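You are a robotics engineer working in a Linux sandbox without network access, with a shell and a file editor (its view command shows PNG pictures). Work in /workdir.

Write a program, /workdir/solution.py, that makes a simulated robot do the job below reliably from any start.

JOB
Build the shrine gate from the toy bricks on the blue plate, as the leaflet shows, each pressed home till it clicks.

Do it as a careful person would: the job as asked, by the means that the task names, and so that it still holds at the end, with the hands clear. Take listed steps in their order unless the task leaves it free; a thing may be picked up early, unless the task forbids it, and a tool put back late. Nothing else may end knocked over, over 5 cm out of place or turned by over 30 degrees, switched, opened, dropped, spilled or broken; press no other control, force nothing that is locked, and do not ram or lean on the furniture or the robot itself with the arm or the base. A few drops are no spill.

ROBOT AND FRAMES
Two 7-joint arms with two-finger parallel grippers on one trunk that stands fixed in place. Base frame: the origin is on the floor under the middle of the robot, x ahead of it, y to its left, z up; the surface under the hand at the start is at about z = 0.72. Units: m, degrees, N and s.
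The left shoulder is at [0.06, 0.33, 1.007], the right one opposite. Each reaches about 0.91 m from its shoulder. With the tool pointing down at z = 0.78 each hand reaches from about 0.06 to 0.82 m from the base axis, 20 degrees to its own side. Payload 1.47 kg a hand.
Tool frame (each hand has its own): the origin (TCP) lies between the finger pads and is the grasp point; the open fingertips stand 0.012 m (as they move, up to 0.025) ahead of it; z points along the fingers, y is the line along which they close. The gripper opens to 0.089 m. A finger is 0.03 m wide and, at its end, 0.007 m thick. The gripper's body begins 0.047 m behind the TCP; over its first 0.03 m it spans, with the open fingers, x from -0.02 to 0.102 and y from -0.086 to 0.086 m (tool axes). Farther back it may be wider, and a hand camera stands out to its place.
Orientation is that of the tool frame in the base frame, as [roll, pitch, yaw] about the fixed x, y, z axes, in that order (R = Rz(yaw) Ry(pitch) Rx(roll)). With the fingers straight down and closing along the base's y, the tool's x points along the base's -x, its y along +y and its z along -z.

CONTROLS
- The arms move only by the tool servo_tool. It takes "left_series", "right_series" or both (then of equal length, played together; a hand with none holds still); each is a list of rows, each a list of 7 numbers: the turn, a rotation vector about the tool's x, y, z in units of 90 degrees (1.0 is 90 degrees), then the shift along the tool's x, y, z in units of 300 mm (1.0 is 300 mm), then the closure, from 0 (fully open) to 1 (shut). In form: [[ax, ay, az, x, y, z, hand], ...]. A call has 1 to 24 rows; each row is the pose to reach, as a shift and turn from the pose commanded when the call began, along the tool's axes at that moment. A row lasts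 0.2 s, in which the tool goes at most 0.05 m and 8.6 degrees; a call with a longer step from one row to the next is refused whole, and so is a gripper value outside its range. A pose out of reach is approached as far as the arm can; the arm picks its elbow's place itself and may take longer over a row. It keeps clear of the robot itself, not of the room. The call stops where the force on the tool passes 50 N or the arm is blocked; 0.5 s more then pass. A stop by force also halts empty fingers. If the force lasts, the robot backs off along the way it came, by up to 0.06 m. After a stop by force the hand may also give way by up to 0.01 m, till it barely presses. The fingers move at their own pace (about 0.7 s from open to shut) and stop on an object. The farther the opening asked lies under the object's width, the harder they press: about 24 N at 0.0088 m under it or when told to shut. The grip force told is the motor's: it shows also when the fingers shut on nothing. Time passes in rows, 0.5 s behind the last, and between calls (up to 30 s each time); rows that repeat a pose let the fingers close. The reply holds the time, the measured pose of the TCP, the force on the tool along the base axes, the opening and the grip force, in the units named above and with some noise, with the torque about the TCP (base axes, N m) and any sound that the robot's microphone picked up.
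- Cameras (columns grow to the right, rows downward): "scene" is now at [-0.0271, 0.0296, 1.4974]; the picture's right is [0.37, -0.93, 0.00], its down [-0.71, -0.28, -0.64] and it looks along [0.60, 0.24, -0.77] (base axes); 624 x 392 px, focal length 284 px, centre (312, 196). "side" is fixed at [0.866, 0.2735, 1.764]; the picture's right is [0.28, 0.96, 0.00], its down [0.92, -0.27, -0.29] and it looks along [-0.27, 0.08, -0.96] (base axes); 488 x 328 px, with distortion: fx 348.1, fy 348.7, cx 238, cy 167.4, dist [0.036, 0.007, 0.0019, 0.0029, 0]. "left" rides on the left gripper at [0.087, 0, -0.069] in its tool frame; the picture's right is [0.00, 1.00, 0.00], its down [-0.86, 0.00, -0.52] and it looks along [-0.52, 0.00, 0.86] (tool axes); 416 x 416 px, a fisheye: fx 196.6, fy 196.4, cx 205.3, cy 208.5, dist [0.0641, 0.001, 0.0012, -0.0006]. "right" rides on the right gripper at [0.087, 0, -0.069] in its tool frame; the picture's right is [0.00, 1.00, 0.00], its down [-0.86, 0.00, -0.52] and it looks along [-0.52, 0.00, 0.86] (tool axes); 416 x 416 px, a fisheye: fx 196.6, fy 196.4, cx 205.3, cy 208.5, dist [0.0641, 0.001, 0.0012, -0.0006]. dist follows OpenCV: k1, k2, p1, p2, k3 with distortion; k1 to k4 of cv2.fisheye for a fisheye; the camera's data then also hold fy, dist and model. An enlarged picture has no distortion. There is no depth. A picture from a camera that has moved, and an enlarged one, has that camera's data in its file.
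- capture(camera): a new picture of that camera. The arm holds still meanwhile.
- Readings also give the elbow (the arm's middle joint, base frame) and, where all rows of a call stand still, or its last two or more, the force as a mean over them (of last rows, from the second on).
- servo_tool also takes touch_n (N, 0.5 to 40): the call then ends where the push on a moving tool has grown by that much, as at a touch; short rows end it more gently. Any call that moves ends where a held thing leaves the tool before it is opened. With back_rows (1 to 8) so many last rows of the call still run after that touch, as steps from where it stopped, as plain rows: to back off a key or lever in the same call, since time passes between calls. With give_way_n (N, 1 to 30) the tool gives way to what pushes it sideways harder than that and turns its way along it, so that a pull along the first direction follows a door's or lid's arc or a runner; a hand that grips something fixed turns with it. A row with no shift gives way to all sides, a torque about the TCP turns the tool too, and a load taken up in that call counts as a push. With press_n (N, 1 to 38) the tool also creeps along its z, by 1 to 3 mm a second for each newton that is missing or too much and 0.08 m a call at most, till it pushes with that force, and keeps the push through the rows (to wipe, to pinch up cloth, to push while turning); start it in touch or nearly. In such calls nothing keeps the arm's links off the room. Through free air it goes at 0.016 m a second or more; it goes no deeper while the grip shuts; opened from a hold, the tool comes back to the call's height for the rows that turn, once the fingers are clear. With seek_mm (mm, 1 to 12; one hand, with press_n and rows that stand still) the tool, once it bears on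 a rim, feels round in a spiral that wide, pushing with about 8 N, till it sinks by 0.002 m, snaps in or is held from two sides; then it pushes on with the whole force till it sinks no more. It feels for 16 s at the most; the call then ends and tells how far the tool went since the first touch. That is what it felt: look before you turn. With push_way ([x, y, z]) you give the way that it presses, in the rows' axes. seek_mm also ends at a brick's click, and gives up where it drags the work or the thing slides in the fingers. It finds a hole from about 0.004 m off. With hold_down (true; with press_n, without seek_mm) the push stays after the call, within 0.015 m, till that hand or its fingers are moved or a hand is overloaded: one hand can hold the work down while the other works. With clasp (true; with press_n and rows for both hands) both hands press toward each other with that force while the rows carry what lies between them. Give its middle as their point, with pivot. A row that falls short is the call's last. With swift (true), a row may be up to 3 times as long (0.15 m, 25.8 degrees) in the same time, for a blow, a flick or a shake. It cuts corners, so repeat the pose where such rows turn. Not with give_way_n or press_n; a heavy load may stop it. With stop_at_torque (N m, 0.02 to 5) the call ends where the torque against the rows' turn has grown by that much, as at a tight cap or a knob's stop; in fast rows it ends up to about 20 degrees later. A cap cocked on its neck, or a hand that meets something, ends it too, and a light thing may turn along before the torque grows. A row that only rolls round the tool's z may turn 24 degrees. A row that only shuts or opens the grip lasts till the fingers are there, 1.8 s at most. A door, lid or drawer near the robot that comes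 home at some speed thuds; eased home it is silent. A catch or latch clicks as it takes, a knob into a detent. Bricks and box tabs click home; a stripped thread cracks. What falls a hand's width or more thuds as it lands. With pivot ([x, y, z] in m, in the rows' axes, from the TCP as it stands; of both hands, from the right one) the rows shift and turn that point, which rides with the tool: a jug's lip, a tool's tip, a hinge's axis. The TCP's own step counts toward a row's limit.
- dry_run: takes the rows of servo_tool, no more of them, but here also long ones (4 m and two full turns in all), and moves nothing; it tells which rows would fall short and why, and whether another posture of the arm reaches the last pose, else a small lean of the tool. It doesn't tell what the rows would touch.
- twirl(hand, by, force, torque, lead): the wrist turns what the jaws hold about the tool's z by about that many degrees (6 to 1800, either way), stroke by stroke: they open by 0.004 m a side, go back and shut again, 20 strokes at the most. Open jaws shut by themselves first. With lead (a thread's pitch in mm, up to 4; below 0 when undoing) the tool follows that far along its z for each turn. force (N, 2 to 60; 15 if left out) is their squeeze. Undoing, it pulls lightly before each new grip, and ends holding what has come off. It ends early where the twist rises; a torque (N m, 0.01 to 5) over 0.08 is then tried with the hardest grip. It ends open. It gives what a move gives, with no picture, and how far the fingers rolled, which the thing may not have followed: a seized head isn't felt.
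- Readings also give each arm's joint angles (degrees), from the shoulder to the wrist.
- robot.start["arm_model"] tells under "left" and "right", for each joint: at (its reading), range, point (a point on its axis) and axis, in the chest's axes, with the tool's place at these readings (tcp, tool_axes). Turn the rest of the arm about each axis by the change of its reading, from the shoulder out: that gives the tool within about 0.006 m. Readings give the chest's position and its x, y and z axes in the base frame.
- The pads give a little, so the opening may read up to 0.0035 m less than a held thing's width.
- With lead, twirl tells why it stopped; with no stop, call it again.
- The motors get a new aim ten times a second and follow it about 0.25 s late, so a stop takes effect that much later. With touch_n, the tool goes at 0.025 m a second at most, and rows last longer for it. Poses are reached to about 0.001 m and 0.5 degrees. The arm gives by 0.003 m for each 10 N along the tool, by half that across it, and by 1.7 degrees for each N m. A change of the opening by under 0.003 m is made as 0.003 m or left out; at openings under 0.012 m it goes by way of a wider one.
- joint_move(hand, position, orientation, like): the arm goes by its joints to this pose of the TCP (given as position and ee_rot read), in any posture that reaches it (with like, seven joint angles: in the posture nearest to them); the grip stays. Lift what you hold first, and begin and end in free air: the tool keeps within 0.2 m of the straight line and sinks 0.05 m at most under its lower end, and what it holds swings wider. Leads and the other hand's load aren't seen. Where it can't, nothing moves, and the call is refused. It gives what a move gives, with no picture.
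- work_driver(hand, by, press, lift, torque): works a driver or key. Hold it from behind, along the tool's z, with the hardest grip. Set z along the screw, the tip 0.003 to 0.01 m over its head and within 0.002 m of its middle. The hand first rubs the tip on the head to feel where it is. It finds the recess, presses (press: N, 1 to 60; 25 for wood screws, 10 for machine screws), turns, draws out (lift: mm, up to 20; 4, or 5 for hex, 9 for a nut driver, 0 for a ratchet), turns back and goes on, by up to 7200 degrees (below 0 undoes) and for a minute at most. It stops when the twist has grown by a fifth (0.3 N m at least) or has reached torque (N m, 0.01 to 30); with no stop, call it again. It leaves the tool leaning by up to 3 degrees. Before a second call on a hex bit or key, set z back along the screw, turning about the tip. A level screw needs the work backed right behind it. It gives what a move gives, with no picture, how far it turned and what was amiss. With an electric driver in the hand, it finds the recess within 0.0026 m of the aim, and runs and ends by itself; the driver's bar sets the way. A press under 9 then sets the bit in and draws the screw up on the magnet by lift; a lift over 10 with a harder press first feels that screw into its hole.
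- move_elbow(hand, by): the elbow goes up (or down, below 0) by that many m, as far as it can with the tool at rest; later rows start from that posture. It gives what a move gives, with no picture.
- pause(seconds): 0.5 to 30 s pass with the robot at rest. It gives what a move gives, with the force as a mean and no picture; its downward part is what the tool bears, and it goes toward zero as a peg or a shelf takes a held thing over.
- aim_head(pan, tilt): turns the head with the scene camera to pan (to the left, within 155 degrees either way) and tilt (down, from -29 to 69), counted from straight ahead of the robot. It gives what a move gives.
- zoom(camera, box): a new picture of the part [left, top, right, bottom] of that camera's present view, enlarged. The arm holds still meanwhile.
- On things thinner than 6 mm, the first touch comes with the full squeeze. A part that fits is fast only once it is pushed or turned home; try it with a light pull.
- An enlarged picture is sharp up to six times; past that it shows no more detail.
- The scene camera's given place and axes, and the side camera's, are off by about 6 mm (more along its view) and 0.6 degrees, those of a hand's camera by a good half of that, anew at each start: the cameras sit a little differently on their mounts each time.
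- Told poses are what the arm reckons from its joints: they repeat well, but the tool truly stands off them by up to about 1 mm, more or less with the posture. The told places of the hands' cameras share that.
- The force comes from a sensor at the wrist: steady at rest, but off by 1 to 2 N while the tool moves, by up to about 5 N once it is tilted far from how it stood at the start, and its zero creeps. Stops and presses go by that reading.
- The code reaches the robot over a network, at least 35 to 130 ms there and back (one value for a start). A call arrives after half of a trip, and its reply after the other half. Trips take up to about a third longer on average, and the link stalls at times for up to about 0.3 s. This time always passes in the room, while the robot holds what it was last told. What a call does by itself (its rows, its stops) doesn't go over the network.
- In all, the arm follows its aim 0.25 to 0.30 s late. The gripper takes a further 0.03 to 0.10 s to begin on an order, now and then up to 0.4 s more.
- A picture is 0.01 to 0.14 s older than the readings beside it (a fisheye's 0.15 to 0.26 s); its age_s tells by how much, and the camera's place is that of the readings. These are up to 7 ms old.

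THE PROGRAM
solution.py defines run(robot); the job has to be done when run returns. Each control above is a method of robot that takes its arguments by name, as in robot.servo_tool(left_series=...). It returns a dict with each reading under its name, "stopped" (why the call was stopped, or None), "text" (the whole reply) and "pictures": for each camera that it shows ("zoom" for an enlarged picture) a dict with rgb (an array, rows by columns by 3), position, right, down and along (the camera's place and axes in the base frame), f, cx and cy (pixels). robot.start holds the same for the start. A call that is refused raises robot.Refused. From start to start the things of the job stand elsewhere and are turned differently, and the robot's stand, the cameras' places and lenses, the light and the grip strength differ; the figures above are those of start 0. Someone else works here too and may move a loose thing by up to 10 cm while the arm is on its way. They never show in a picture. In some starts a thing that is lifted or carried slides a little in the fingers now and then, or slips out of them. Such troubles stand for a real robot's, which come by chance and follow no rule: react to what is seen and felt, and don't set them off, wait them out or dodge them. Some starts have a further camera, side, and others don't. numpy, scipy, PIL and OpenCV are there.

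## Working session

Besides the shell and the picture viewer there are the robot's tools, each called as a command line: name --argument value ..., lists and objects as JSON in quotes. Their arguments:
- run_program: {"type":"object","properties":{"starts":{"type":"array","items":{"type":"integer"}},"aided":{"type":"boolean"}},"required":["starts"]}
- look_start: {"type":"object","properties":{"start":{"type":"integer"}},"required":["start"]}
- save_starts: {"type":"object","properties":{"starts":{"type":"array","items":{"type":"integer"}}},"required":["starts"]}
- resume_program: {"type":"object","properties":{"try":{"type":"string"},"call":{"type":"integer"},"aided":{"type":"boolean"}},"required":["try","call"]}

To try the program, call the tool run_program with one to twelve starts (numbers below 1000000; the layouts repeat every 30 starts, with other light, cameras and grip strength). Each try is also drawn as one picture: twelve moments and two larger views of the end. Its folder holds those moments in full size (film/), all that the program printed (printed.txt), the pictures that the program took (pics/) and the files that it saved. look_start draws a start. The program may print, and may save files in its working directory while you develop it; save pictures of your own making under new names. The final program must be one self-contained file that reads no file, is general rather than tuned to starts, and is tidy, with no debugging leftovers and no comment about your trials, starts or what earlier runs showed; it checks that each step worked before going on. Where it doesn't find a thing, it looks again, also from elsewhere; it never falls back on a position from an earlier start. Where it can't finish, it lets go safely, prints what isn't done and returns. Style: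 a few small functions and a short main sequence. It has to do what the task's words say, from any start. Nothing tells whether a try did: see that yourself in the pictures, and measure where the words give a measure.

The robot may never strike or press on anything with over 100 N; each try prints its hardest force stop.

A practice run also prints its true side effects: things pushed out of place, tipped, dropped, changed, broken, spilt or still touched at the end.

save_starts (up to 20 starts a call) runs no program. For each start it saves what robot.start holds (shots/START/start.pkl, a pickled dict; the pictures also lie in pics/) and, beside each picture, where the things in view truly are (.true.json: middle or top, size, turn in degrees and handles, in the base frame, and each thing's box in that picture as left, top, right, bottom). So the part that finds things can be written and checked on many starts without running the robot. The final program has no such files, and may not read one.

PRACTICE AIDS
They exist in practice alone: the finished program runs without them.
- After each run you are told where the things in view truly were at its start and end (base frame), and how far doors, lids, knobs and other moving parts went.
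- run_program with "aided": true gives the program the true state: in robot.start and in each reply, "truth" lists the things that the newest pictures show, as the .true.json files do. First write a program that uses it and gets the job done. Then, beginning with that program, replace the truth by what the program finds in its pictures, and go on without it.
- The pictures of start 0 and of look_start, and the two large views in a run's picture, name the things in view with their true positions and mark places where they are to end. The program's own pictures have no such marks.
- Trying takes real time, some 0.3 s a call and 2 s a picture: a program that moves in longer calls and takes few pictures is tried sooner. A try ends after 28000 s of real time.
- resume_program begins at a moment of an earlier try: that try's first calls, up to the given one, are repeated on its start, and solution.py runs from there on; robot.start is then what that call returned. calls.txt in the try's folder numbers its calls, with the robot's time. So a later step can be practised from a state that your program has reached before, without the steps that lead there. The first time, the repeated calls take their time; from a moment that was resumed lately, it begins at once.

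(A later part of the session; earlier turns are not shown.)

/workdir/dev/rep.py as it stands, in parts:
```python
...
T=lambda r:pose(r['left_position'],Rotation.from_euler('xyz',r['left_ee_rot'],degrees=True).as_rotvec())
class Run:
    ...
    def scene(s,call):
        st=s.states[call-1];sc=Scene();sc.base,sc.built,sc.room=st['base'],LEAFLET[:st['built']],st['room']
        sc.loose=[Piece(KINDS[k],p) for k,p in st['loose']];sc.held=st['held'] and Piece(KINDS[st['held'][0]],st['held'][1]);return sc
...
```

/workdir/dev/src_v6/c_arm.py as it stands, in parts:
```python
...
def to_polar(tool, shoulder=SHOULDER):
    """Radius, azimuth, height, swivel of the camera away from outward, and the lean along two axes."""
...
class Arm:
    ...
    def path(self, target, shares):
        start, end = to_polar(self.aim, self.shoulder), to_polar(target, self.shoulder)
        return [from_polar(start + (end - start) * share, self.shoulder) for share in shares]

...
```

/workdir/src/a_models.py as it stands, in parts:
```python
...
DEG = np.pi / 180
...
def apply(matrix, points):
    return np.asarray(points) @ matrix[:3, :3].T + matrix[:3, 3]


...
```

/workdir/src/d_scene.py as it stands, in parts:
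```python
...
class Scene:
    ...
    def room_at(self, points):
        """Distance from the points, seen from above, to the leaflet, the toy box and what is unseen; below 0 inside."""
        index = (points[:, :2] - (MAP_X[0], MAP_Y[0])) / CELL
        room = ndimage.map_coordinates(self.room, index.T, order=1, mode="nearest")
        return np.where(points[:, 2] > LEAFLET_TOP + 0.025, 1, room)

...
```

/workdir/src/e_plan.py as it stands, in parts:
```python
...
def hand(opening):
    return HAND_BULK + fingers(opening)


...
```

```bash
cd /workdir; awk -F'[][ ]' '{ if ($2+0>=95 && $2+0<=182 || $0 !~ /^\[/ ) print }' runs/045_start257/dbg.txt | grep -v "   L z\|find_base\|trace_of" | head -32 | cut -c1-170; cat > /tmp/l.py <<'E'
import sys; sys.path.insert(0,'/workdir/dev')
from rep import *
R=Run('045_start257')
for i,(n,k,r) in enumerate(R.log[:182]):
    if r.get('pictures'):
        for t in r.get('truth') or []:
            if 'leaf' in t['name']: print(i+1,t['centre'],t['yaw'],end='; ')
print()
R=Run('045_start258')
for i in range(1226,1231):
    r=R.log[i][2]
    if 'left_position' in r: print(i+1,r['left_position'],r['left_elbow'],r['left_joint angles'],r['left_force'],r['stopped'])
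print([ (t['centre'],t['yaw']) for _,_,r in R.log if r.get('pictures') for t in r.get('truth') or [] if 'leaf' in t['name']][-1])
E
python3 /tmp/l.py
```

```text
fallen 29 black2x4brick(0.637,0.220,102) 58
Setback: the left arm did not get where it should (stopped in row 1 (left hand): the held thing left the tool; the commanded pose is now the measured one).
  recover at 50 step 0
[95 242s]      z=0.7497  F [-0.3, 0.1, 0.5] w 0.0337  
[96 243s] pick w 0.0337 [85, 'P86'] cpu 0.6
[99 254s]     3.5 z=0.7524  F [-0.7, 0.2, 0.8] w 0.0337  the force on the tool 
[100 255s]      z=0.7524  F [-0.2, 0.1, 0.4] w 0.042  
[101 256s] put_down [648.75  30.62] polar [659.88 -26.97 802.1   29.67  -0.09  -0.05] [] cpu 0.9
[101 256s] PICK black2x3slope(0.806,0.487,103) polar [757.02  11.43 751.98 -88.17   0.51 -15.99] open 0.042
[102 258s]      z=0.8020  F [-0.4, -0.1, 0.1] w 0.042  
[107 268s]     4 z=0.7523  F [-0.4, -0.1, 0.3] w 0.042  
[108 269s]      z=0.7526  F [-0.4, 0.0, 0.4] w 0.0337  
[109 270s] pick w 0.0337 [74, 'P74'] cpu 0.4
[113 283s]     3.5 z=0.7576  F [-0.1, -0.3, 0.4] w 0.0337  the force on the tool 
[114 284s]      z=0.7577  F [-0.4, 0.0, 0.2] w 0.0425  
[115 285s] put_down [592.1  -52.21] polar [659.94 -36.   807.3  -29.7    0.31  -0.06] [] cpu 0.6
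[115 285s] PICK grey2x2brick(0.694,0.133,95) polar [664.09 -17.26 750.67  22.54   0.     0.  ] open 0.042
[116 286s]      z=0.8071  F [-0.4, -0.1, 0.2] w 0.0425  
[120 293s]     4 z=0.7494  F [-0.3, -0.3, 0.0] w 0.0425  
[121 295s]      z=0.7506  F [-0.4, -0.2, 0.3] w 0.0317  
[122 296s] pick w 0.0317 [85, 'P86'] cpu 0.4
[124 300s] sight held [-0.96  0.12  1.01  0.    0.17 -0.04] base [-0.37  0.07  0.    0.    0.   -0.04] [84, 'P85', 85, 59, 74, 66, 63, 73, 'P73'] cpu 1.2
[126 307s]     3 z=0.7613 off [-0.29  1.7   4.49] tilt [-0.17 -0.1 ] yaw 0.0 F [-0.5, -0.2, 0.7] w 0.0317  the force on the tool 
[129 311s] feel_height rise 0.19 [] cpu 0.0
[131 311s] sight held [-0.14  0.23  0.   -0.   -0.05 -0.07] base [0.59 0.3  0.   0.   0.   0.3 ] [83, 'P84', 84, 83, 'P83'] cpu 2.0
[133 316s]     2 z=0.7602 off [ 0.09 -0.31  3.2 ] tilt [ 0.07 -0.2 ] yaw -0.2 F [-0.5, -0.1, 0.7] w 0.0317  the force on the tool 
[137 320s] press_on True [] cpu 0.0
[138 320s]      z=0.7571  F [-0.4, -0.3, 0.2] w 0.0425  
[139 322s] ==== STEP 1 grey 2x2 brick
[139 322s] PICK grey2x2brick(0.723,0.563,-100) polar [703.22  19.39 750.67 -29.65   0.     0.  ] open 0.042
[140 323s]      z=0.8023  F [-0.1, -0.3, 0.0] w 0.0425  
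[144 332s]     4 z=0.7506  F [-0.3, -0.2, 0.2] w 0.0425  
6 [0.41, 0.568, 0.853] 91.0; 7 [0.41, 0.568, 0.853] 91.0; 9 [0.41, 0.568, 0.853] 91.0; 10 [0.41, 0.568, 0.853] 91.0; 17 [0.41, 0.568, 0.853] 91.0; 20 [0.41, 0.568, 0.853] 91.0; 22 [0.41, 0.568, 0.853] 91.0; 23 [0.41, 0.568, 0.853] 91.0; 25 [0.41, 0.568, 0.853] 91.0; 26 [0.41, 0.568, 0.853] 91.0; 32 [0.41, 0.568, 0.853] 91.0; 45 [0.41, 0.568, 0.853] 91.0; 54 [0.41, 0.568, 0.853] 91.0; 55 [0.41, 0.568, 0.853] 91.0; 57 [0.41, 0.568, 0.853] 91.0; 58 [0.41, 0.568, 0.853] 91.0; 65 [0.41, 0.568, 0.853] 91.0; 78 [0.41, 0.568, 0.853] 91.0; 105 [0.41, 0.568, 0.853] 91.0; 124 [0.41, 0.568, 0.853] 91.0; 130 [0.41, 0.568, 0.853] 91.0; 131 [0.41, 0.568, 0.853] 91.0; 142 [0.41, 0.568, 0.853] 91.0; 148 [0.41, 0.568, 0.853] 91.0; 154 [0.41, 0.568, 0.853] 91.0; 155 [0.41, 0.568, 0.853] 91.0; 167 [0.41, 0.568, 0.853] 91.0; 180 [0.36, 0.563, 0.853] 83.0; 181 [0.36, 0.563, 0.853] 83.0; 
1227 [0.5841, 0.7259, 0.7978] [0.2581, 0.485, 1.166] [-38.3, 47.5, 1.9, 75.6, -1.6, 57.0, -60.1] [-0.6, -0.5, 0.5] None
1228 [0.5545, 0.7035, 0.88] [0.2349, 0.439, 1.2211] [-29.5, 33.9, -10.0, 84.9, 6.4, 61.7, -3.7] [-0.4, -0.5, 0.8] None
1229 [0.5555, 0.7028, 0.8686] [0.201, 0.4669, 1.2301] [-47.8, 31.4, 13.3, 132.2, 5.8, -43.2, -9.9] [-1.2, 1.1, 1.9] stopped in row 13 (left hand): the arm was blocked; the commanded pose is now the measured one
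1230 [0.5178, 0.6742, 1.1466] [0.0399, 0.331, 1.304] [-27.1, -13.3, -11.3, 132.0, -14.7, 1.3, 12.0] [-1.5, 1.0, 1.9] None
1231 [0.6202, 0.3311, 1.15] [0.223, 0.3328, 1.2561] [-1.8, 23.2, 2.5, 55.9, -0.9, 101.1, 0.4] [-0.3, -0.5, 0.8] None
([0.299, 0.468, 0.853], 91.0)
```

```bash
cd /workdir; cat > /tmp/l.py <<'E'
import sys; sys.path.insert(0,'/workdir/dev')
from rep import *
PU=np.array([1e3,1/DEG,1e3,1/DEG,1/DEG,1/DEG])
def show(R,a,b):
    for i in range(a-1,b):
        n,k,r=R.log[i]
        if 'left_position' in r:
            rows=k.get('left_series') or [[]]
            print(i+1,n[:5],len(rows),np.round(rows[-1],2)[:6],(to_polar(T(r))*PU).round(),np.round(r['left_joint angles']),r['left_force'],r['time'],(r['stopped'] or '')[:40])
R=Run('045_start257'); show(R,163,180)
sc=R.scene(170); 
for i in range(165,179):
    r=R.log[i][2]
    if 'left_position' in r: print(i+1,'room %.3f'%sc.room_at(apply(T(r),hand(0.042).points)).min(),end='; ')
print()
R=Run('045_start258'); show(R,1221,1230)
print([(i+1,t['centre'][:2],t['yaw']) for i,(_,_,r) in enumerate(R.log) if r.get('pictures') for t in r.get('truth') or [] if 'leaf' in t['name']][::22])
E
python3 /tmp/l.py
```

```text
163 servo 3 [-0.   -0.   -0.   -0.    0.   -0.15] [571.   0. 802. -92.   0.  -0.] [-16.  32.  18. 103. -13.  47. -84.] [-0.2, -0.3, -0.1] 359.7 
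164 servo 1 [-0. -0.  0.  0.  0.  0.] [571.   0. 802. -92.   0.  -0.] [-16.  32.  18. 103. -13.  47. -84.] [0.0, -0.1, 0.2] 360.5 
165 servo 13 [-0.    0.   -0.69 -0.14 -0.21  0.  ] [637.   4. 801. -33.  -0.   0.] [ -7.  43.   5.  83.  -4.  54. -31.] [-0.3, -0.3, 0.2] 363.7 
166 servo 16 [ 0.    0.   -0.69  0.1  -0.24  0.  ] [703.   7. 800.  25.  -0.   0.] [-4. 61. -7. 51.  6. 68. 23.] [-0.5, -0.4, 0.2] 367.5 
168 servo 2 [-0.    0.    0.   -0.    0.    0.07] [702.   7. 780.  25.   0.   0.] [-4. 62. -7. 53.  7. 65. 23.] [0.1, 0.0, 0.5] 369.0 
169 servo 8 [-0.  -0.  -0.   0.  -0.   0.1] [702.   7. 751.  25.   0.  -0.] [-4. 64. -7. 53.  7. 62. 23.] [-0.2, -0.1, 0.2] 371.2 
170 servo 1 [ 0. -0.  0.  0.  0.  0.] [702.   7. 751.  25.   0.  -0.] [-4. 64. -7. 54.  7. 62. 23.] [-0.4, 0.0, 0.3] 372.8 
171 servo 3 [ 0.    0.   -0.    0.   -0.   -0.17] [702.   7. 801.  25.   0.   0.] [-4. 60. -7. 52.  6. 68. 23.] [-0.4, -0.3, 0.0] 374.0 
172 servo 12 [ 0.   -0.    0.14 -0.1  -0.55 -0.26] [620.  20. 880.   0.  -0.  -0.] [-14.  34.  -7.  85.   5.  62.  -2.] [-0.3, -0.1, 0.3] 377.0 
173 servo 13 [ 0.    0.7   0.    0.   -0.    0.02] [619.  20. 874.  -0.   0. -63.] [-27.  32.   9. 133.   3. -48.  -6.] [-0.5, -0.3, 0.2] 380.2 
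174 servo 1 [-0. -0.  0. -0.  0.  0.] [619.  20. 874.  -0.   0. -63.] [-27.  32.   9. 133.   3. -48.  -6.] [-0.4, -0.2, 0.4] 381.4 
175 servo 4 [ 0. -0. -0.  0. -0.  0.] [619.  20. 874.  -0.   0. -63.] [-27.  32.   9. 133.   3. -48.  -6.] [-0.5, -0.1, 0.4] 382.8 
176 servo 1 [-0.  0.  0.  0.  0. -0.] [620.  20. 874.  -0.   0. -63.] [-27.  32.   9. 133.   3. -48.  -6.] [-0.6, -0.1, 0.2] 384.1 
177 servo 13 [-0.   -0.7  -0.    0.02  0.   -0.01] [620.  20. 880.  -0.  -0.   0.] [-12.  34. -11.  85.   7.  62.  -4.] [-0.1, -0.3, 0.1] 387.4 
178 servo 11 [ 0.01  0.13 -0.04 -0.14 -0.13 -0.5 ] [ 581.   24. 1030.   -0.   -0.  -12.] [-11.  11. -14.  97.   4.  61.  -2.] [-0.5, -0.2, 0.1] 390.2 
179 servo 1 [ 0.  0. -0.  0.  0.  0.] [ 581.   24. 1030.   -0.   -0.  -12.] [-11.  11. -14.  97.   3.  61.  -2.] [-0.5, -0.1, -0.1] 391.6 
166 room 0.181; 168 room 0.180; 169 room 0.179; 170 room 0.180; 171 room 0.180; 172 room 0.077; 173 room -0.112; 174 room -0.112; 175 room -0.112; 176 room -0.112; 177 room 0.078; 178 room 0.064; 179 room 0.064; 
1221 servo 12 [-0.   -0.    0.62  0.54 -0.03  0.04] [618.  22. 896.  10.   0.   0.] [-17.  32.  -6.  84.   4.  64.   8.] [-0.3, -0.6, 1.1] 2725.4 
1222 servo 15 [-0.    0.    0.62  0.15 -0.55  0.33] [657.  37. 798. -61.  -0.   0.] [-38.  48.   2.  75.  -2.  57. -60.] [-0.4, -0.5, 1.1] 2729.0 
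1224 servo 2 [ 0.    0.   -0.   -0.    0.    0.07] [656.  37. 779. -61.  -0.   0.] [-38.  49.   2.  76.  -2.  55. -60.] [-0.3, -0.4, 1.1] 2730.4 
1225 servo 8 [ 0.   0.  -0.   0.  -0.   0.1] [657.  37. 748. -61.  -0.   0.] [-38.  52.   2.  76.  -2.  52. -60.] [-0.4, -0.3, 1.2] 2732.6 
1226 servo 1 [-0.  0.  0.  0.  0.  0.] [657.  37. 748. -61.  -0.  -0.] [-38.  52.   2.  76.  -2.  52. -60.] [-0.3, -0.4, 1.1] 2734.1 
1227 servo 3 [ 0.   -0.    0.    0.    0.   -0.17] [657.  37. 798. -61.   0.   0.] [-38.  48.   2.  76.  -2.  57. -60.] [-0.6, -0.5, 0.5] 2735.2 
1228 servo 16 [ 0.   -0.   -0.68 -0.06  0.11 -0.27] [620.  37. 880.   0.   0.   0.] [-30.  34. -10.  85.   6.  62.  -4.] [-0.4, -0.5, 0.8] 2739.1 
1229 servo 13 [-0.    0.69  0.    0.    0.    0.05] [620.  37. 869.   0.   0. -60.] [-48.  31.  13. 132.   6. -43. -10.] [-1.2, 1.1, 1.9] 2742.2 stopped in row 13 (left hand): the arm w
1230 servo 12 [-0.    0.    0.    0.72  0.   -0.6 ] [ 573.   37. 1147.    0.    0.  -60.] [-27. -13. -11. 132. -15.   1.  12.] [-1.5, 1.0, 1.9] 2745.7 
[(6, [0.334, 0.46], 84.0), (192, [0.334, 0.46], 84.0), (258, [0.334, 0.46], 84.0), (363, [0.334, 0.46], 84.0), (443, [0.334, 0.46], 84.0), (522, [0.334, 0.46], 84.0), (649, [0.334, 0.46], 84.0), (716, [0.334, 0.46], 84.0), (789, [0.334, 0.46], 84.0), (906, [0.334, 0.46], 84.0), (1067, [0.334, 0.46], 84.0), (1211, [0.334, 0.46], 84.0)]
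```

```bash
cd /workdir; wc -l src/*.py; cat dev/mk.sh; cat src/e_plan.py
```

```text
  216 src/a_models.py
  211 src/b_vision.py
  183 src/c_arm.py
  269 src/d_scene.py
  193 src/e_plan.py
  321 src/f_build.py
 1393 total
#!/bin/bash
cd /workdir
cat src/a_models.py src/b_vision.py src/c_arm.py src/d_scene.py src/e_plan.py src/f_build.py > solution.py
for f in "$@"; do cat dev/$f.py >> solution.py; done
python3 -c "import ast;ast.parse(open('solution.py').read())" && wc -l solution.py

# ---------------------------------------------------------------- planning grasps and ways

PLAY = 0.010


@dataclass
class Grasp:
    """A pose of the tool and its opening for taking a piece, and how the piece then sits in the tool's frame."""
    piece: Piece
    tool: np.ndarray
    opening: float
    held: Piece


@functools.cache
def hand(opening):
    return HAND_BULK + fingers(opening)


def cheapest(options, further_cost):
    """Of (cost, option) pairs, the option whose cost and further cost add up to least, or None."""
    least, best = np.inf, None
    for cost, option in sorted(options, key=lambda item: item[0]):
        if cost < least and (total := cost + further_cost(option)) < least:
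            least, best = total, option
    return best


def clearance(tool, solids, points):
    local = apply(inv(tool), points[norm(points[:, :2] - tool[:2, 3], axis=1) < 0.2])
    return min((local @ planes[:, :3].T + planes[:, 3]).max(1).min(initial=1) for planes in solids)


def strain(scene, tool):
    """By how much the arm is too straight or too folded in that pose, or its forearm too near the leaflet."""
    span = span_of(tool)
    return max(0, span - STRETCHED, FOLDED - span, 0.09 - scene.leaflet_gap(forearm(tool)))


def crowding(scene, tool, opening, others):
    """The cost of sliding the hand into that pose: infinite where it does not reach or would touch something."""
    swivel = to_polar(tool)[3]
    if abs(swivel) > 140 * DEG or strain(scene, tool) or strain(scene, tool @ pose((0, 0, -0.05))):
        return np.inf
    if any(norm(vector_of(inv(tool) @ other) * (10, 10, 10, 1, 1, 1)) < 0.15 for other in scene.blocked):
        return np.inf
    points = apply(tool, hand(opening).points)
    room = scene.room_at(points).min()
    if points[:, 2].min() < TABLE + 0.0005 or room < -0.045:
        return np.inf
    gap = min(clearance(tool @ pose((0, 0, -back)), hand(opening).solids, others) for back in (0, 0.025, 0.05))
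    cost = 1000 * max(0, 0.008 - gap) + 300 * max(0, 0.015 - room) + 60 * max(0, span_of(tool) - STRETCHED + 0.02)
    return cost + (swivel / (90 * DEG)) ** 4 if gap > 0.002 else np.inf


def grasp_at(piece, spot, width, tip_height, roll=0.0, pitch=0.0):
    """A grasp across the y of a spot on the piece's lowest face, with the lowest fingertip that high over it."""
    opening, pivot = round(width + PLAY, 4), spot @ level(0, 0, tip_height + 0.0115) @ DOWN
    rolled, pitched = pose(turn=(roll, 0, 0)), pose(turn=(0, pitch, 0))
    down = (rolled @ pitched)[2, :3]
    lowest = abs(down) @ (0.0155, opening / 2 + 0.007, tip_length(opening))
    pitched = pitched @ pose((0, 0, (0.0115 - lowest) / down[2]))
    return Grasp(piece, pivot @ rolled @ pitched, opening, Piece(piece.kind, inv(pivot @ pitched) @ piece.pose))


def building_grasps(piece, step):
    """Upright grasps from which the piece can be pressed onto its seat, with the fingers off its neighbour."""
    kind = piece.kind
    tip_height = 0.001 if kind.height < BRICK else 0.005 if kind.sloped else 0.007
    alongs = [-0.006] if kind.sloped else [-0.002, 0.002] if step.beside else [0]
    for along, quarter in itertools.product(alongs, range(0, 4, 1 if kind.symmetry == 4 else 2)):
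        yield grasp_at(piece, piece.pose @ level(0, 0, 0, quarter * np.pi / 2) @ level(along, 0, 0), kind.width, tip_height)


def fetching_grasps(piece):
    """Grasps of a piece that lies anyhow, leaning if need be, as (cost, maker of the grasp)."""
    kind = piece.kind
    middle = piece.pose @ pose((0, 0, kind.size[2] / 2))
    for turn in sorted(CUBE_TURNS, key=lambda turn: -(middle @ turn)[2, 2])[:4]:
        long, wide, high = abs(kind.size @ turn[:3, :3])
        if wide > FULL_OPENING - PLAY or kind.sloped and abs(turn[0, 1]) > 0.5 and turn[2, 2] > 0.5:
            continue
        tip_heights = {max(0.0015, high - 0.03), max(0.003, high - 0.02), max(0.003, high - 0.015)}
        rolls = spread(2, 2) if wide > 0.05 else spread(20, 2) if piece.standing else spread(24, 8)
        for along, tip_height, roll, pitch in itertools.product(
                spread(max(0, long / 2 - 0.018), PITCH), tip_heights, rolls, range(-30, 61, 5)):
            bite = high - STUD * (turn[2, 2] > 0.5) - tip_height - (wide + 0.011) * np.sin(abs(roll) * DEG)
            spot = middle @ turn @ pose((along - 0.006 * kind.sloped * turn[0, 0], 0, -high / 2))
            cost = abs(pitch) / 10 + abs(roll) / 3 + 60 * abs(along) + 100 * tip_height + 50 * wide + 800 * max(0, 0.008 - bite)
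            if bite > 0.0025:
                yield cost, functools.partial(grasp_at, piece, spot, wide, tip_height, roll * DEG, pitch * DEG)


@functools.cache
def ways_up(kind):
    """Rows of a cost and an up-direction in which a piece may be let go: on a face, or tilted so that it drops onto it."""
    found = []
    for turn in CUBE_TURNS:
        long, _, high = abs(kind.size @ turn[:3, :3])
        for tilt in np.arange(0, np.arctan2(long, high) - 12 * DEG, 4 * DEG):
            cost = 12 * (1 - turn[2, 2]) + 300 * (high - kind.size[2]) + 5 * tilt
            found.append((cost, *apply(turn, (np.sin(tilt), 0, np.cos(tilt)))))
    return np.array(found)


def landing(held, opening):
    """The best way to set the held piece on the table, studs up if it can be done, as (cost, the tool's pose)."""
    ways = ways_up(held.kind)
    ups = ways[:, 1:] @ held.pose[:3, :3].T
    lowest, leans = (held.model.points @ ups.T).min(0), np.arccos(np.clip(-ups[:, 2], -1, 1))
    clear = ((hand(opening).points @ ups.T).min(0) > lowest + 0.0005) & (leans < 66 * DEG)
    best = np.argmin(ways[:, 0] + 2 * leans ** 2 + 100 * ~clear)
    turn = np.cross(ups[best], (0, 0, -1)) / np.sinc(leans[best] / np.pi)
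    return ways[best, 0] + 2 * leans[best] ** 2 + 100 * ~clear[best], level(0, 0, TABLE - lowest[best]) @ DOWN @ pose(turn=turn)


def grasp_to_build(scene, pieces, step):
    """The best grasp of one of these pieces for building it in, or None."""
    options = [(10 * norm(piece.pose[:2, 3] - scene.base[:2, 3]), grasp)
               for piece in pieces if piece.standing for grasp in building_grasps(piece, step)]
    return cheapest(options, lambda grasp: crowding(scene, grasp.tool, grasp.opening, scene.obstacles(but=grasp.piece)))


def shut_out(scene, piece):
    """Whether the piece is too far, or too near the gate as that grows, to be gripped for building."""
    last = max(index for index, step in enumerate(LEAFLET) if step.kind is piece.kind)
    gate = assembly(LEAFLET[:last]).at(scene.base).points
    return all(crowding(scene, grasp.tool, grasp.opening, gate) == np.inf for grasp in building_grasps(piece, LEAFLET[last]))


def grasp_to_fetch(scene, pieces):
    """The best grasp of one of these pieces for standing it in a better place, or None."""
    others = {piece: scene.obstacles(but=piece) for piece in pieces}

    def further_cost(make):
        grasp = make()
        cost = crowding(scene, grasp.tool, grasp.opening, others[grasp.piece])
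        if cost == np.inf or clearance(np.eye(4), HAND_BULK.solids, grasp.held.model.points) < 0.004:
            return np.inf
        return cost + landing(grasp.held, grasp.opening)[0]

    make = cheapest([option for piece in pieces for option in fetching_grasps(piece)], further_cost)
    return make and make()


def free_spot(scene, held, opening, tool):
    """A pose of the tool that sets the held piece down, not far from the tool's present one, with room around it.

    A piece that does not come down level and studs up needs more room, to fall over or to be taken again.
    """
    rest, others = landing(held, opening)[1], scene.obstacles()
    need, radii = (1, 0.56 + spread(0.1, 0.02)) if (rest @ held.pose)[2, 2] > 0.99 else (2, 0.62 + spread(0.04, 0.02))
    targets = np.array([level(*SHOULDER[:2], 0, bearing) @ level(radius, 0, 0, swivel) @ rest for radius, bearing, swivel
                        in grid(radii, spread(51 * DEG, 3 * DEG), spread(120 * DEG, 30 * DEG))])
    outline = held.model.points[held.model.straight][::12]
    points = np.concatenate([apply(target, outline) for target in targets])
    tops, gaps = scene.gaps_at(points)
    tops[0] = TABLE + LEAFLET[-1].seat[2, 3]
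    cramped = (300 * np.maximum(0, need * 0.03 + 0.4 * (tops - TABLE) - gaps).max(0)
               + 150 * np.maximum(0, need * 0.08 - scene.room_at(points))).reshape(len(targets), -1).max(1)
    costs = cramped + 8 * norm(targets[:, :2, 3] - tool[:2, 3], axis=1) - targets[:, :3, 0] @ tool[:3, 0]
    target = cheapest(zip(costs, targets), lambda target: crowding(scene, target, opening, others))
    if target is None:
        raise Setback(f"there is no room to set the {held.kind.name} down")
    return target


def route(scene, start, end, load):
    """Poses that take the hand and its load over the pieces and round the leaflet, no higher than need be."""
    first, last = to_polar(start), to_polar(end)

    def sweep(*leg):
        return [from_polar(polar) for polar in np.linspace(*leg, 12)]

    def height(*leg):
        points = np.concatenate([apply(raised(tool, -tool[2, 3]), load) for tool in sweep(*leg)])
        tops, gaps = scene.gaps_at(points)
        return (np.where(gaps < 0.025, tops, TABLE + BRICK).max(0) + 0.02 - points[:, 2]).max()

    def tightness(middle):
        return sum(max(0, 0.03 - scene.room_at(apply(tool, load)).min()) + 3 * strain(scene, tool)
                   for tool in sweep(first, middle) + sweep(middle, last))

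    middles = [(first + np.repeat(shares, 3) * (last - first) + (bulge, 0, 0, 0, 0, 0)) * (1, 1, 1, 1, lean, lean)
               for *shares, lean, bulge in itertools.product((0.5, 0, 1), (0.5, 0, 1), (1, 0), (0, 0.03, 0.06))]
    middle = cheapest([(0.03 * norm(2 * middle - first - last), middle) for middle in middles], tightness)
    heights = height(first, middle), height(middle, last)
    for polar, least in ((first, heights[0]), (middle, max(heights)), (last, heights[1])):
        polar[2] = max(polar[2], least)
        polar[0] -= max(0, span_of(from_polar(polar)) - STRETCHED + 0.002)
    stops = map(from_polar, (first, middle, last) if norm(2 * middle - first - last) > 0.004 else (first, last))
    return [stop for stop in stops if min(norm(stop - start), norm(stop - end)) > 0.004]
```

```bash
cd /workdir; cat src/f_build.py
```

```text
# ---------------------------------------------------------------- the job

LOOKOUTS = (((0.58, 24, 1.03), (0.58, 0, 1.03), (0.58, -24, 1.03)), ((0.52, 33, 1.07), (0.6, 7, 1.0), (0.52, -31, 1.07)))
ASIDE = level(0.28, 0.6, TABLE)


class Builder:
    def __init__(self, robot):
        self.robot, self.arm, self.scene = robot, Arm(robot, "left"), Scene()
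        self.eye, self.held, self.opening, self.lookouts = Eye(robot, self.arm), None, FULL_OPENING, LOOKOUTS
        self.awkward, self.leaflet_home = [], None

    def get_ready(self):
        """Take the right arm out of the way and lift the left hand over the leaflet."""
        right = Arm(self.robot, "right")
        right.move(raised(right.tcp, 1.08 - right.tcp[2, 3]))
        polar = to_polar(right.aim, right.shoulder)
        right.move(from_polar(np.r_[polar[0], -6 * DEG, polar[2:]], right.shoulder))
        self.arm.move(raised(self.arm.tcp, 1.1 - self.arm.tcp[2, 3]))
        self.arm.move(from_polar((0.52, 15 * DEG, 1.1, 90 * DEG * np.sign(to_polar(self.arm.tcp)[3]), 0, 0)))

    def travel(self, target):
        """Go to a pose over everything on the table."""
        self.arm.unflip()
        if self.scene.base is not None:
            load = (hand(self.opening) + self.held.model if self.held else hand(self.opening)).points[::3]
            for stop in route(self.scene, self.arm.aim, target, load):
                self.arm.swing(stop)
        self.arm.swing(target, settle=3)

    def overview(self, place=None):
        """Wide pictures from three lookouts, and enlarged ones of the table or of one place."""
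        views = []
        for radius, bearing, height in self.lookouts[0][::1 if azimuth(self.arm.tcp[:3, 3]) > 0 else -1]:
            self.travel(from_polar((radius, bearing * DEG, height, 0, 0, -12 * DEG)))
            if self.arm.closure:
                self.open(FULL_OPENING)
            area = (grid((0.46, 0.8), 0.33 + 0.5 * bearing * DEG + spread(0.18, 0.18), [TABLE]) if place is None
                    else place + grid((-0.09, 0.09), (-0.09, 0.09), [0]))
            views += [self.eye.wide(), self.eye.look_at(area, 0)]
        return views

    def calibrate(self):
        """Look at the base plate from far and near to learn how the camera really sits; then find the pieces."""
        views = self.overview()
        self.scene.find_base(views, 0)
        sightings, base = views[1::2], self.scene.base
        for swivel in (-70 * DEG, 70 * DEG):
            tool = from_polar((min(0.66, norm(base[:2, 3] - SHOULDER[:2])), azimuth(base[:3, 3]), 0.85, swivel, 0, 0))
            self.arm.swing(tool, settle=3)
            sightings.append(self.eye.look_at(apply(base, BASE.model.points)))
        fits = [(view, *match_freely([view], BASE.model, base)) for view in sightings]
        good = [(view, fit) for view, score, fit in fits if score > SURE]
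        if len(good) < 3 or self.eye.calibrate(good, base) > 1.2:
            raise Setback("the pictures of the base plate do not agree")
        for view in views:
            view.pose = view.told @ self.eye.mount
        self.survey(views)

    def survey(self, views):
        """Find the base plate and the standing pieces, then look closely at whatever else has a missing piece's colour."""
        scene = self.scene
        scene.find_base(views)
        scene.find_pieces(views)
        for colour in COLOURS[2:6]:
            while kinds := [kind for kind in LOOSE_KINDS if kind.colour == colour and scene.lacking(kind)]:
                place = scene.trace_of(views[::2], colour)
                if place is None or not scene.add_stray(self.overview(place), kinds):
                    break
        self.awkward = [piece for piece in scene.loose if not piece.standing or shut_out(scene, piece)]

    def carry_leaflet(self, start, end):
        """Pinch the leaflet's card at its top edge, lift it over the bricks and set it down."""
        arm = self.arm
        grip = min((CARD_TOP @ level(0, 0, -0.02, yaw) @ DOWN for yaw in (-np.pi / 2, np.pi / 2)),
                   key=lambda grip: abs(to_polar(start @ grip)[3]) + abs(to_polar(end @ grip)[3]))
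        arm.move(raised(arm.aim, 1.1 - arm.aim[2, 3]))
        arm.swing(start @ grip @ pose((0, 0, -0.08)))
        arm.approach(start @ grip, touch=3, stride=0.004)
        arm.grip(0)
        with contextlib.suppress(Setback):
            arm.move(raised(arm.aim, 0.04))
            arm.move(raised(end @ grip, 0.05))
        arm.approach(raised(arm.aim, -0.06), touch=3, stride=0.003)
        self.open(FULL_OPENING)
        arm.move(arm.aim @ pose((0, 0, -0.08)))

    def stand_leaflet(self, end):
        """Move the leaflet till a look shows it at that pose. Keep in mind where it stood at first."""
        for _ in range(4):
            start = find_leaflet(self.overview()[::2])
            if norm(start[:3, 3] - end[:3, 3]) < 0.025 and abs(yaw_of(inv(start) @ end)) < 10 * DEG:
                return
            if self.leaflet_home is None:
                self.leaflet_home = level(*start[:2, 3], TABLE, yaw_of(start))
            self.carry_leaflet(start, end)
        raise Setback("the leaflet does not stay where it is put")

    def uncover(self):
        """Pieces that a second look does not show either may lie under the leaflet, so stand that aside."""
        if any(map(self.scene.lacking, LOOSE_KINDS)):
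            self.recover()
        if any(map(self.scene.lacking, LOOSE_KINDS)):
            self.stand_leaflet(ASIDE)
            self.survey(self.overview())

    def open(self, opening):
        self.opening = opening
        self.arm.grip(opening)

    def check_hold(self):
        if self.arm.width < 0.004:
            name, self.held = self.held.kind.name, None
            raise Setback(f"the {name} is not in the fingers")

    def pick(self, grasp):
        """Look at the piece from close by, take it and lift it."""
        arm, piece, stand = self.arm, grasp.piece, level(*grasp.piece.pose[:2, 3], TABLE)
        self.open(grasp.opening)
        self.travel(grasp.tool @ pose((0, 0, -0.05)))
        view = self.eye.look_at(piece.model.points, 25).behind(self.scene.solids_near(piece.pose[:3, 3], but=piece))
        score, found = match_closely([view], piece.model.at(inv(stand)), stand, 0.006, spread(4 * DEG, 4 * DEG))
        if score < (SURE if piece.standing else LIKELY):
            self.scene.doubts.append(piece.pose[:3, 3])
            raise Setback(f"the {piece.kind.name} is not where it was seen")
        tool = found @ inv(stand) @ grasp.tool
        arm.move(tool @ pose((0, 0, -0.03)))
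        if arm.approach(tool, touch=4, stride=0.004) and norm(arm.tcp[:3, 3] - tool[:3, 3]) > 0.003:
            self.scene.blocked.append(tool)
            raise Setback("the hand met something on the way down")
        short = raised(tool, arm.tcp[2, 3] - tool[2, 3])
        arm.grip(0)
        self.scene.loose.remove(piece)
        self.held = Piece(piece.kind, inv(short) @ tool @ grasp.held.pose)
        arm.move(raised(arm.aim, 0.05))
        self.check_hold()

    def put_down(self):
        arm, held = self.arm, self.held
        tool = free_spot(self.scene, held, self.opening, arm.aim)
        self.travel(raised(tool, 0.035))
        self.check_hold()
        arm.approach(raised(tool, -0.003), touch=3.5)
        self.scene.loose.append(Piece(held.kind, arm.tcp @ held.pose).levelled())
        self.held = None
        self.open(self.opening)
        arm.move(arm.aim @ pose((0, 0, -0.05)))

    def relocate(self, pieces):
        """Stand one of these pieces in a better place; tell whether any of them could be gripped."""
        if grasp := grasp_to_fetch(self.scene, pieces):
            self.pick(grasp)
            self.put_down()
            if not grasp.piece.standing:
                self.survey(self.overview())
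        return bool(grasp)

    def fetch(self, step):
        """Get a piece for this step into the hand. First stand up what has fallen, and move what is too far or hemmed in."""
        scene = self.scene
        for _ in range(14):
            if self.relocate([piece for piece in scene.loose if piece in self.awkward]):
                continue
            wanted = [piece for piece in scene.loose if piece.kind is step.kind]
            if grasp := grasp_to_build(scene, wanted, step):
                return self.pick(grasp)
            neighbours = [piece for piece in scene.loose if piece not in wanted and any(
                clearance(other.pose, other.kind.model.solids, piece.model.points) < 0.025 for other in wanted)]
            if not (self.relocate(wanted) or self.relocate(neighbours)):
                break
        raise Setback(f"no {step.kind.name} is in sight that can be gripped")

    def seating_pose(self, step):
        """The tool's pose that seats the held piece, the way round that keeps the fingers off its neighbour."""
        seat, count = self.scene.base @ step.seat, step.kind.symmetry
        tools = [seat @ level(0, 0, 0, 2 * np.pi * turn / count) @ inv(self.held.pose) for turn in range(count)]
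        return min((tool for tool in tools if abs(tool[:3, 0] @ seat[:3, 0]) > 0.7), key=lambda tool:
                   abs(to_polar(tool)[3] - to_polar(self.arm.aim)[3]) - 3000 * step.beside * (inv(seat) @ tool)[0, 3])

    def sight(self, step, subjects, reach, sink=0.0):
        """Measure where the gate stands and where the piece is in the fingers, in a picture of it with each subject."""
        scene, model, tool = self.scene, self.held.model, self.arm.tcp
        self.check_hold()
        views = [self.eye.look_at(np.r_[apply(tool, model.points), apply(scene.base, subject.points)], 20)
                 for subject in subjects]
        seen_tool = scene.follow_base([view.behind(model.at(tool).solids) for view in views], step.seat, reach) @ tool
        score, found = match_in_hand(views, model, seen_tool, sink)
        if score < LIKELY:
            raise Setback(f"the {step.kind.name} does not sit in the fingers as it should")
        self.held.pose = inv(seen_tool) @ found @ self.held.pose

    def feel_height(self, step):
        """Rest the held piece on top of the studs, a little beside its seat, to feel how it sits along the fingers."""
        arm, seat = self.arm, self.scene.base @ step.seat
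        tool = pose(seat[:3, :3] @ (0.002 * step.beside, 0.003, STUD)) @ self.seating_pose(step)
        arm.move(raised(tool, 0.025))
        arm.approach(raised(tool, -0.003), touch=3, stride=0.0015)
        start = arm.aim
        arm.push(start, 5)
        rise = arm.tcp[2, 3] - tool[2, 3]
        arm.move(raised(start, 0.005))
        self.check_hold()
        if abs(rise) > 0.0035:
            raise Setback(f"the {step.kind.name} did not meet the studs of its seat")
        self.held.pose = pose((0, 0, rise)) @ self.held.pose
        arm.move(pose(seat[:3, :3] @ (0.001 * step.beside, 0, 0.009)) @ self.seating_pose(step), settle=2)

    def press_on(self, step, nudge=0.0, jam=np.inf):
        """Lower the held piece onto its seat and press. Where it only rests on the studs, lift it again and tell False."""
        arm, tool = self.arm, self.seating_pose(step) @ pose((nudge, 0, 0))
        arm.move(raised(tool, 0.007))
        arm.approach(raised(tool, -0.002), touch=2, stride=0.001)
        self.check_hold()
        if arm.press(tool[2, 3], 31, jam):
            return True
        self.held.pose = pose((0, 0, arm.tcp[2, 3] - tool[2, 3] - STUD)) @ self.held.pose
        arm.move(raised(arm.aim, 0.004), settle=2)
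        return False

    def set_on(self, step):
        """Press the held piece onto its studs, aiming anew after each miss.

        Once it has been pressed the gate may hang on it, so it is then never carried off again.
        """
        self.travel(raised(self.seating_pose(step), 0.045))
        self.sight(step, [self.scene.gate], reach=0.008, sink=0.008)
        self.feel_height(step)
        for misses, nudge in enumerate((0, 0, 0.0007, -0.0007, 0.0013, -0.0013)):
            try:
                self.sight(step, [self.scene.gate, step.kind.model.at(step.seat)], reach=0.002)
            except Setback:
                if misses and self.held:
                    break
                raise
            if self.press_on(step, nudge, jam=0.0038):
                return
        self.press_on(step)

    def tamp(self, step):
        """Press on the piece's top with the shut fingertips till it clicks; tell whether it is home.

        While it stands high, its ends are pressed in turn; once it is down but has not clicked, its corners.
        """
        arm, kind, seat, home = self.arm, step.kind, self.scene.base @ step.seat, False
        yaw = yaw_of(seat) + np.pi * (seat[:3, 0] @ arm.aim[:3, 0] < 0)
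        arm.grip(0)
        for share, side in ((0, 0), (-1, 1), (1, 1), (-1, -1), (1, -1), (0, 1), (0, -1)):
            along = -0.008 if kind.sloped else share * (kind.length - kind.width) / 3
            top = level(*apply(seat, (along, 0.009 * side * home, kind.size[2] + tip_length(0))), yaw) @ DOWN
            self.travel(raised(top, 0.022))
            arm.approach(raised(top, -0.003), touch=2, stride=0.0015)
            arm.press(top[2, 3], 39)
            home = abs(arm.tcp[2, 3] - top[2, 3]) < 0.002
            arm.move(raised(top, 0.022))
            if home and arm.clicked:
                break
        return home

    def build_in(self, step):
        arm, scene = self.arm, self.scene
        if (piece := scene.on_seat(step)) and self.tamp(step):
            scene.loose.remove(piece)
        else:
            self.fetch(step)
            arm.clicked = False
            self.set_on(step)
            self.held = None
            self.open(self.opening)
            arm.move(raised(arm.aim, 0.045))
            if not arm.clicked and not self.tamp(step):
                raise Setback(f"the {step.kind.name} has not clicked home")
        scene.built.append(step)
        arm.clicked = False

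    def recover(self):
        """Empty the hand and look at the table anew, from other places than the last time."""
        if self.arm.knocks > 2:
            raise Setback("something keeps blocking the arm")
        self.lookouts = self.lookouts[::-1]
        if self.held and self.arm.width > 0.004:
            self.put_down()
        self.held = None
        self.survey(self.overview())

    def withdraw(self):
        """Leave the leaflet where it was, and the hand empty and well above the work."""
        with contextlib.suppress(Setback):
            if self.held:
                self.put_down()
            if self.leaflet_home is not None:
                persist(functools.partial(self.stand_leaflet, self.leaflet_home), self.recover, 3)
        with contextlib.suppress(Setback):
            self.travel(from_polar((0.58, 0, 1.05, to_polar(self.arm.aim)[3], 0, 0)))


def persist(action, remedy, tries):
    """Do something; after a setback apply the remedy and do it again."""
    for attempt in range(tries):
        try:
            if attempt:
                remedy()
            return action()
        except Setback as setback:
            print(f"Setback: {setback}.")
    raise Setback(f"gave up after {tries} tries")


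def run(robot):
    builder = Builder(robot)
    try:
        builder.get_ready()
        persist(builder.calibrate, builder.recover, 3)
        persist(builder.uncover, builder.recover, 3)
        for step in LEAFLET:
            persist(functools.partial(builder.build_in, step), builder.recover, 10)
        print("The shrine gate is built.")
    except Setback as setback:
        left = ", ".join(step.kind.name for step in LEAFLET if step not in builder.scene.built)
        print(f"Not done ({setback}). Still to be built in: {left}.")
    builder.withdraw()
```

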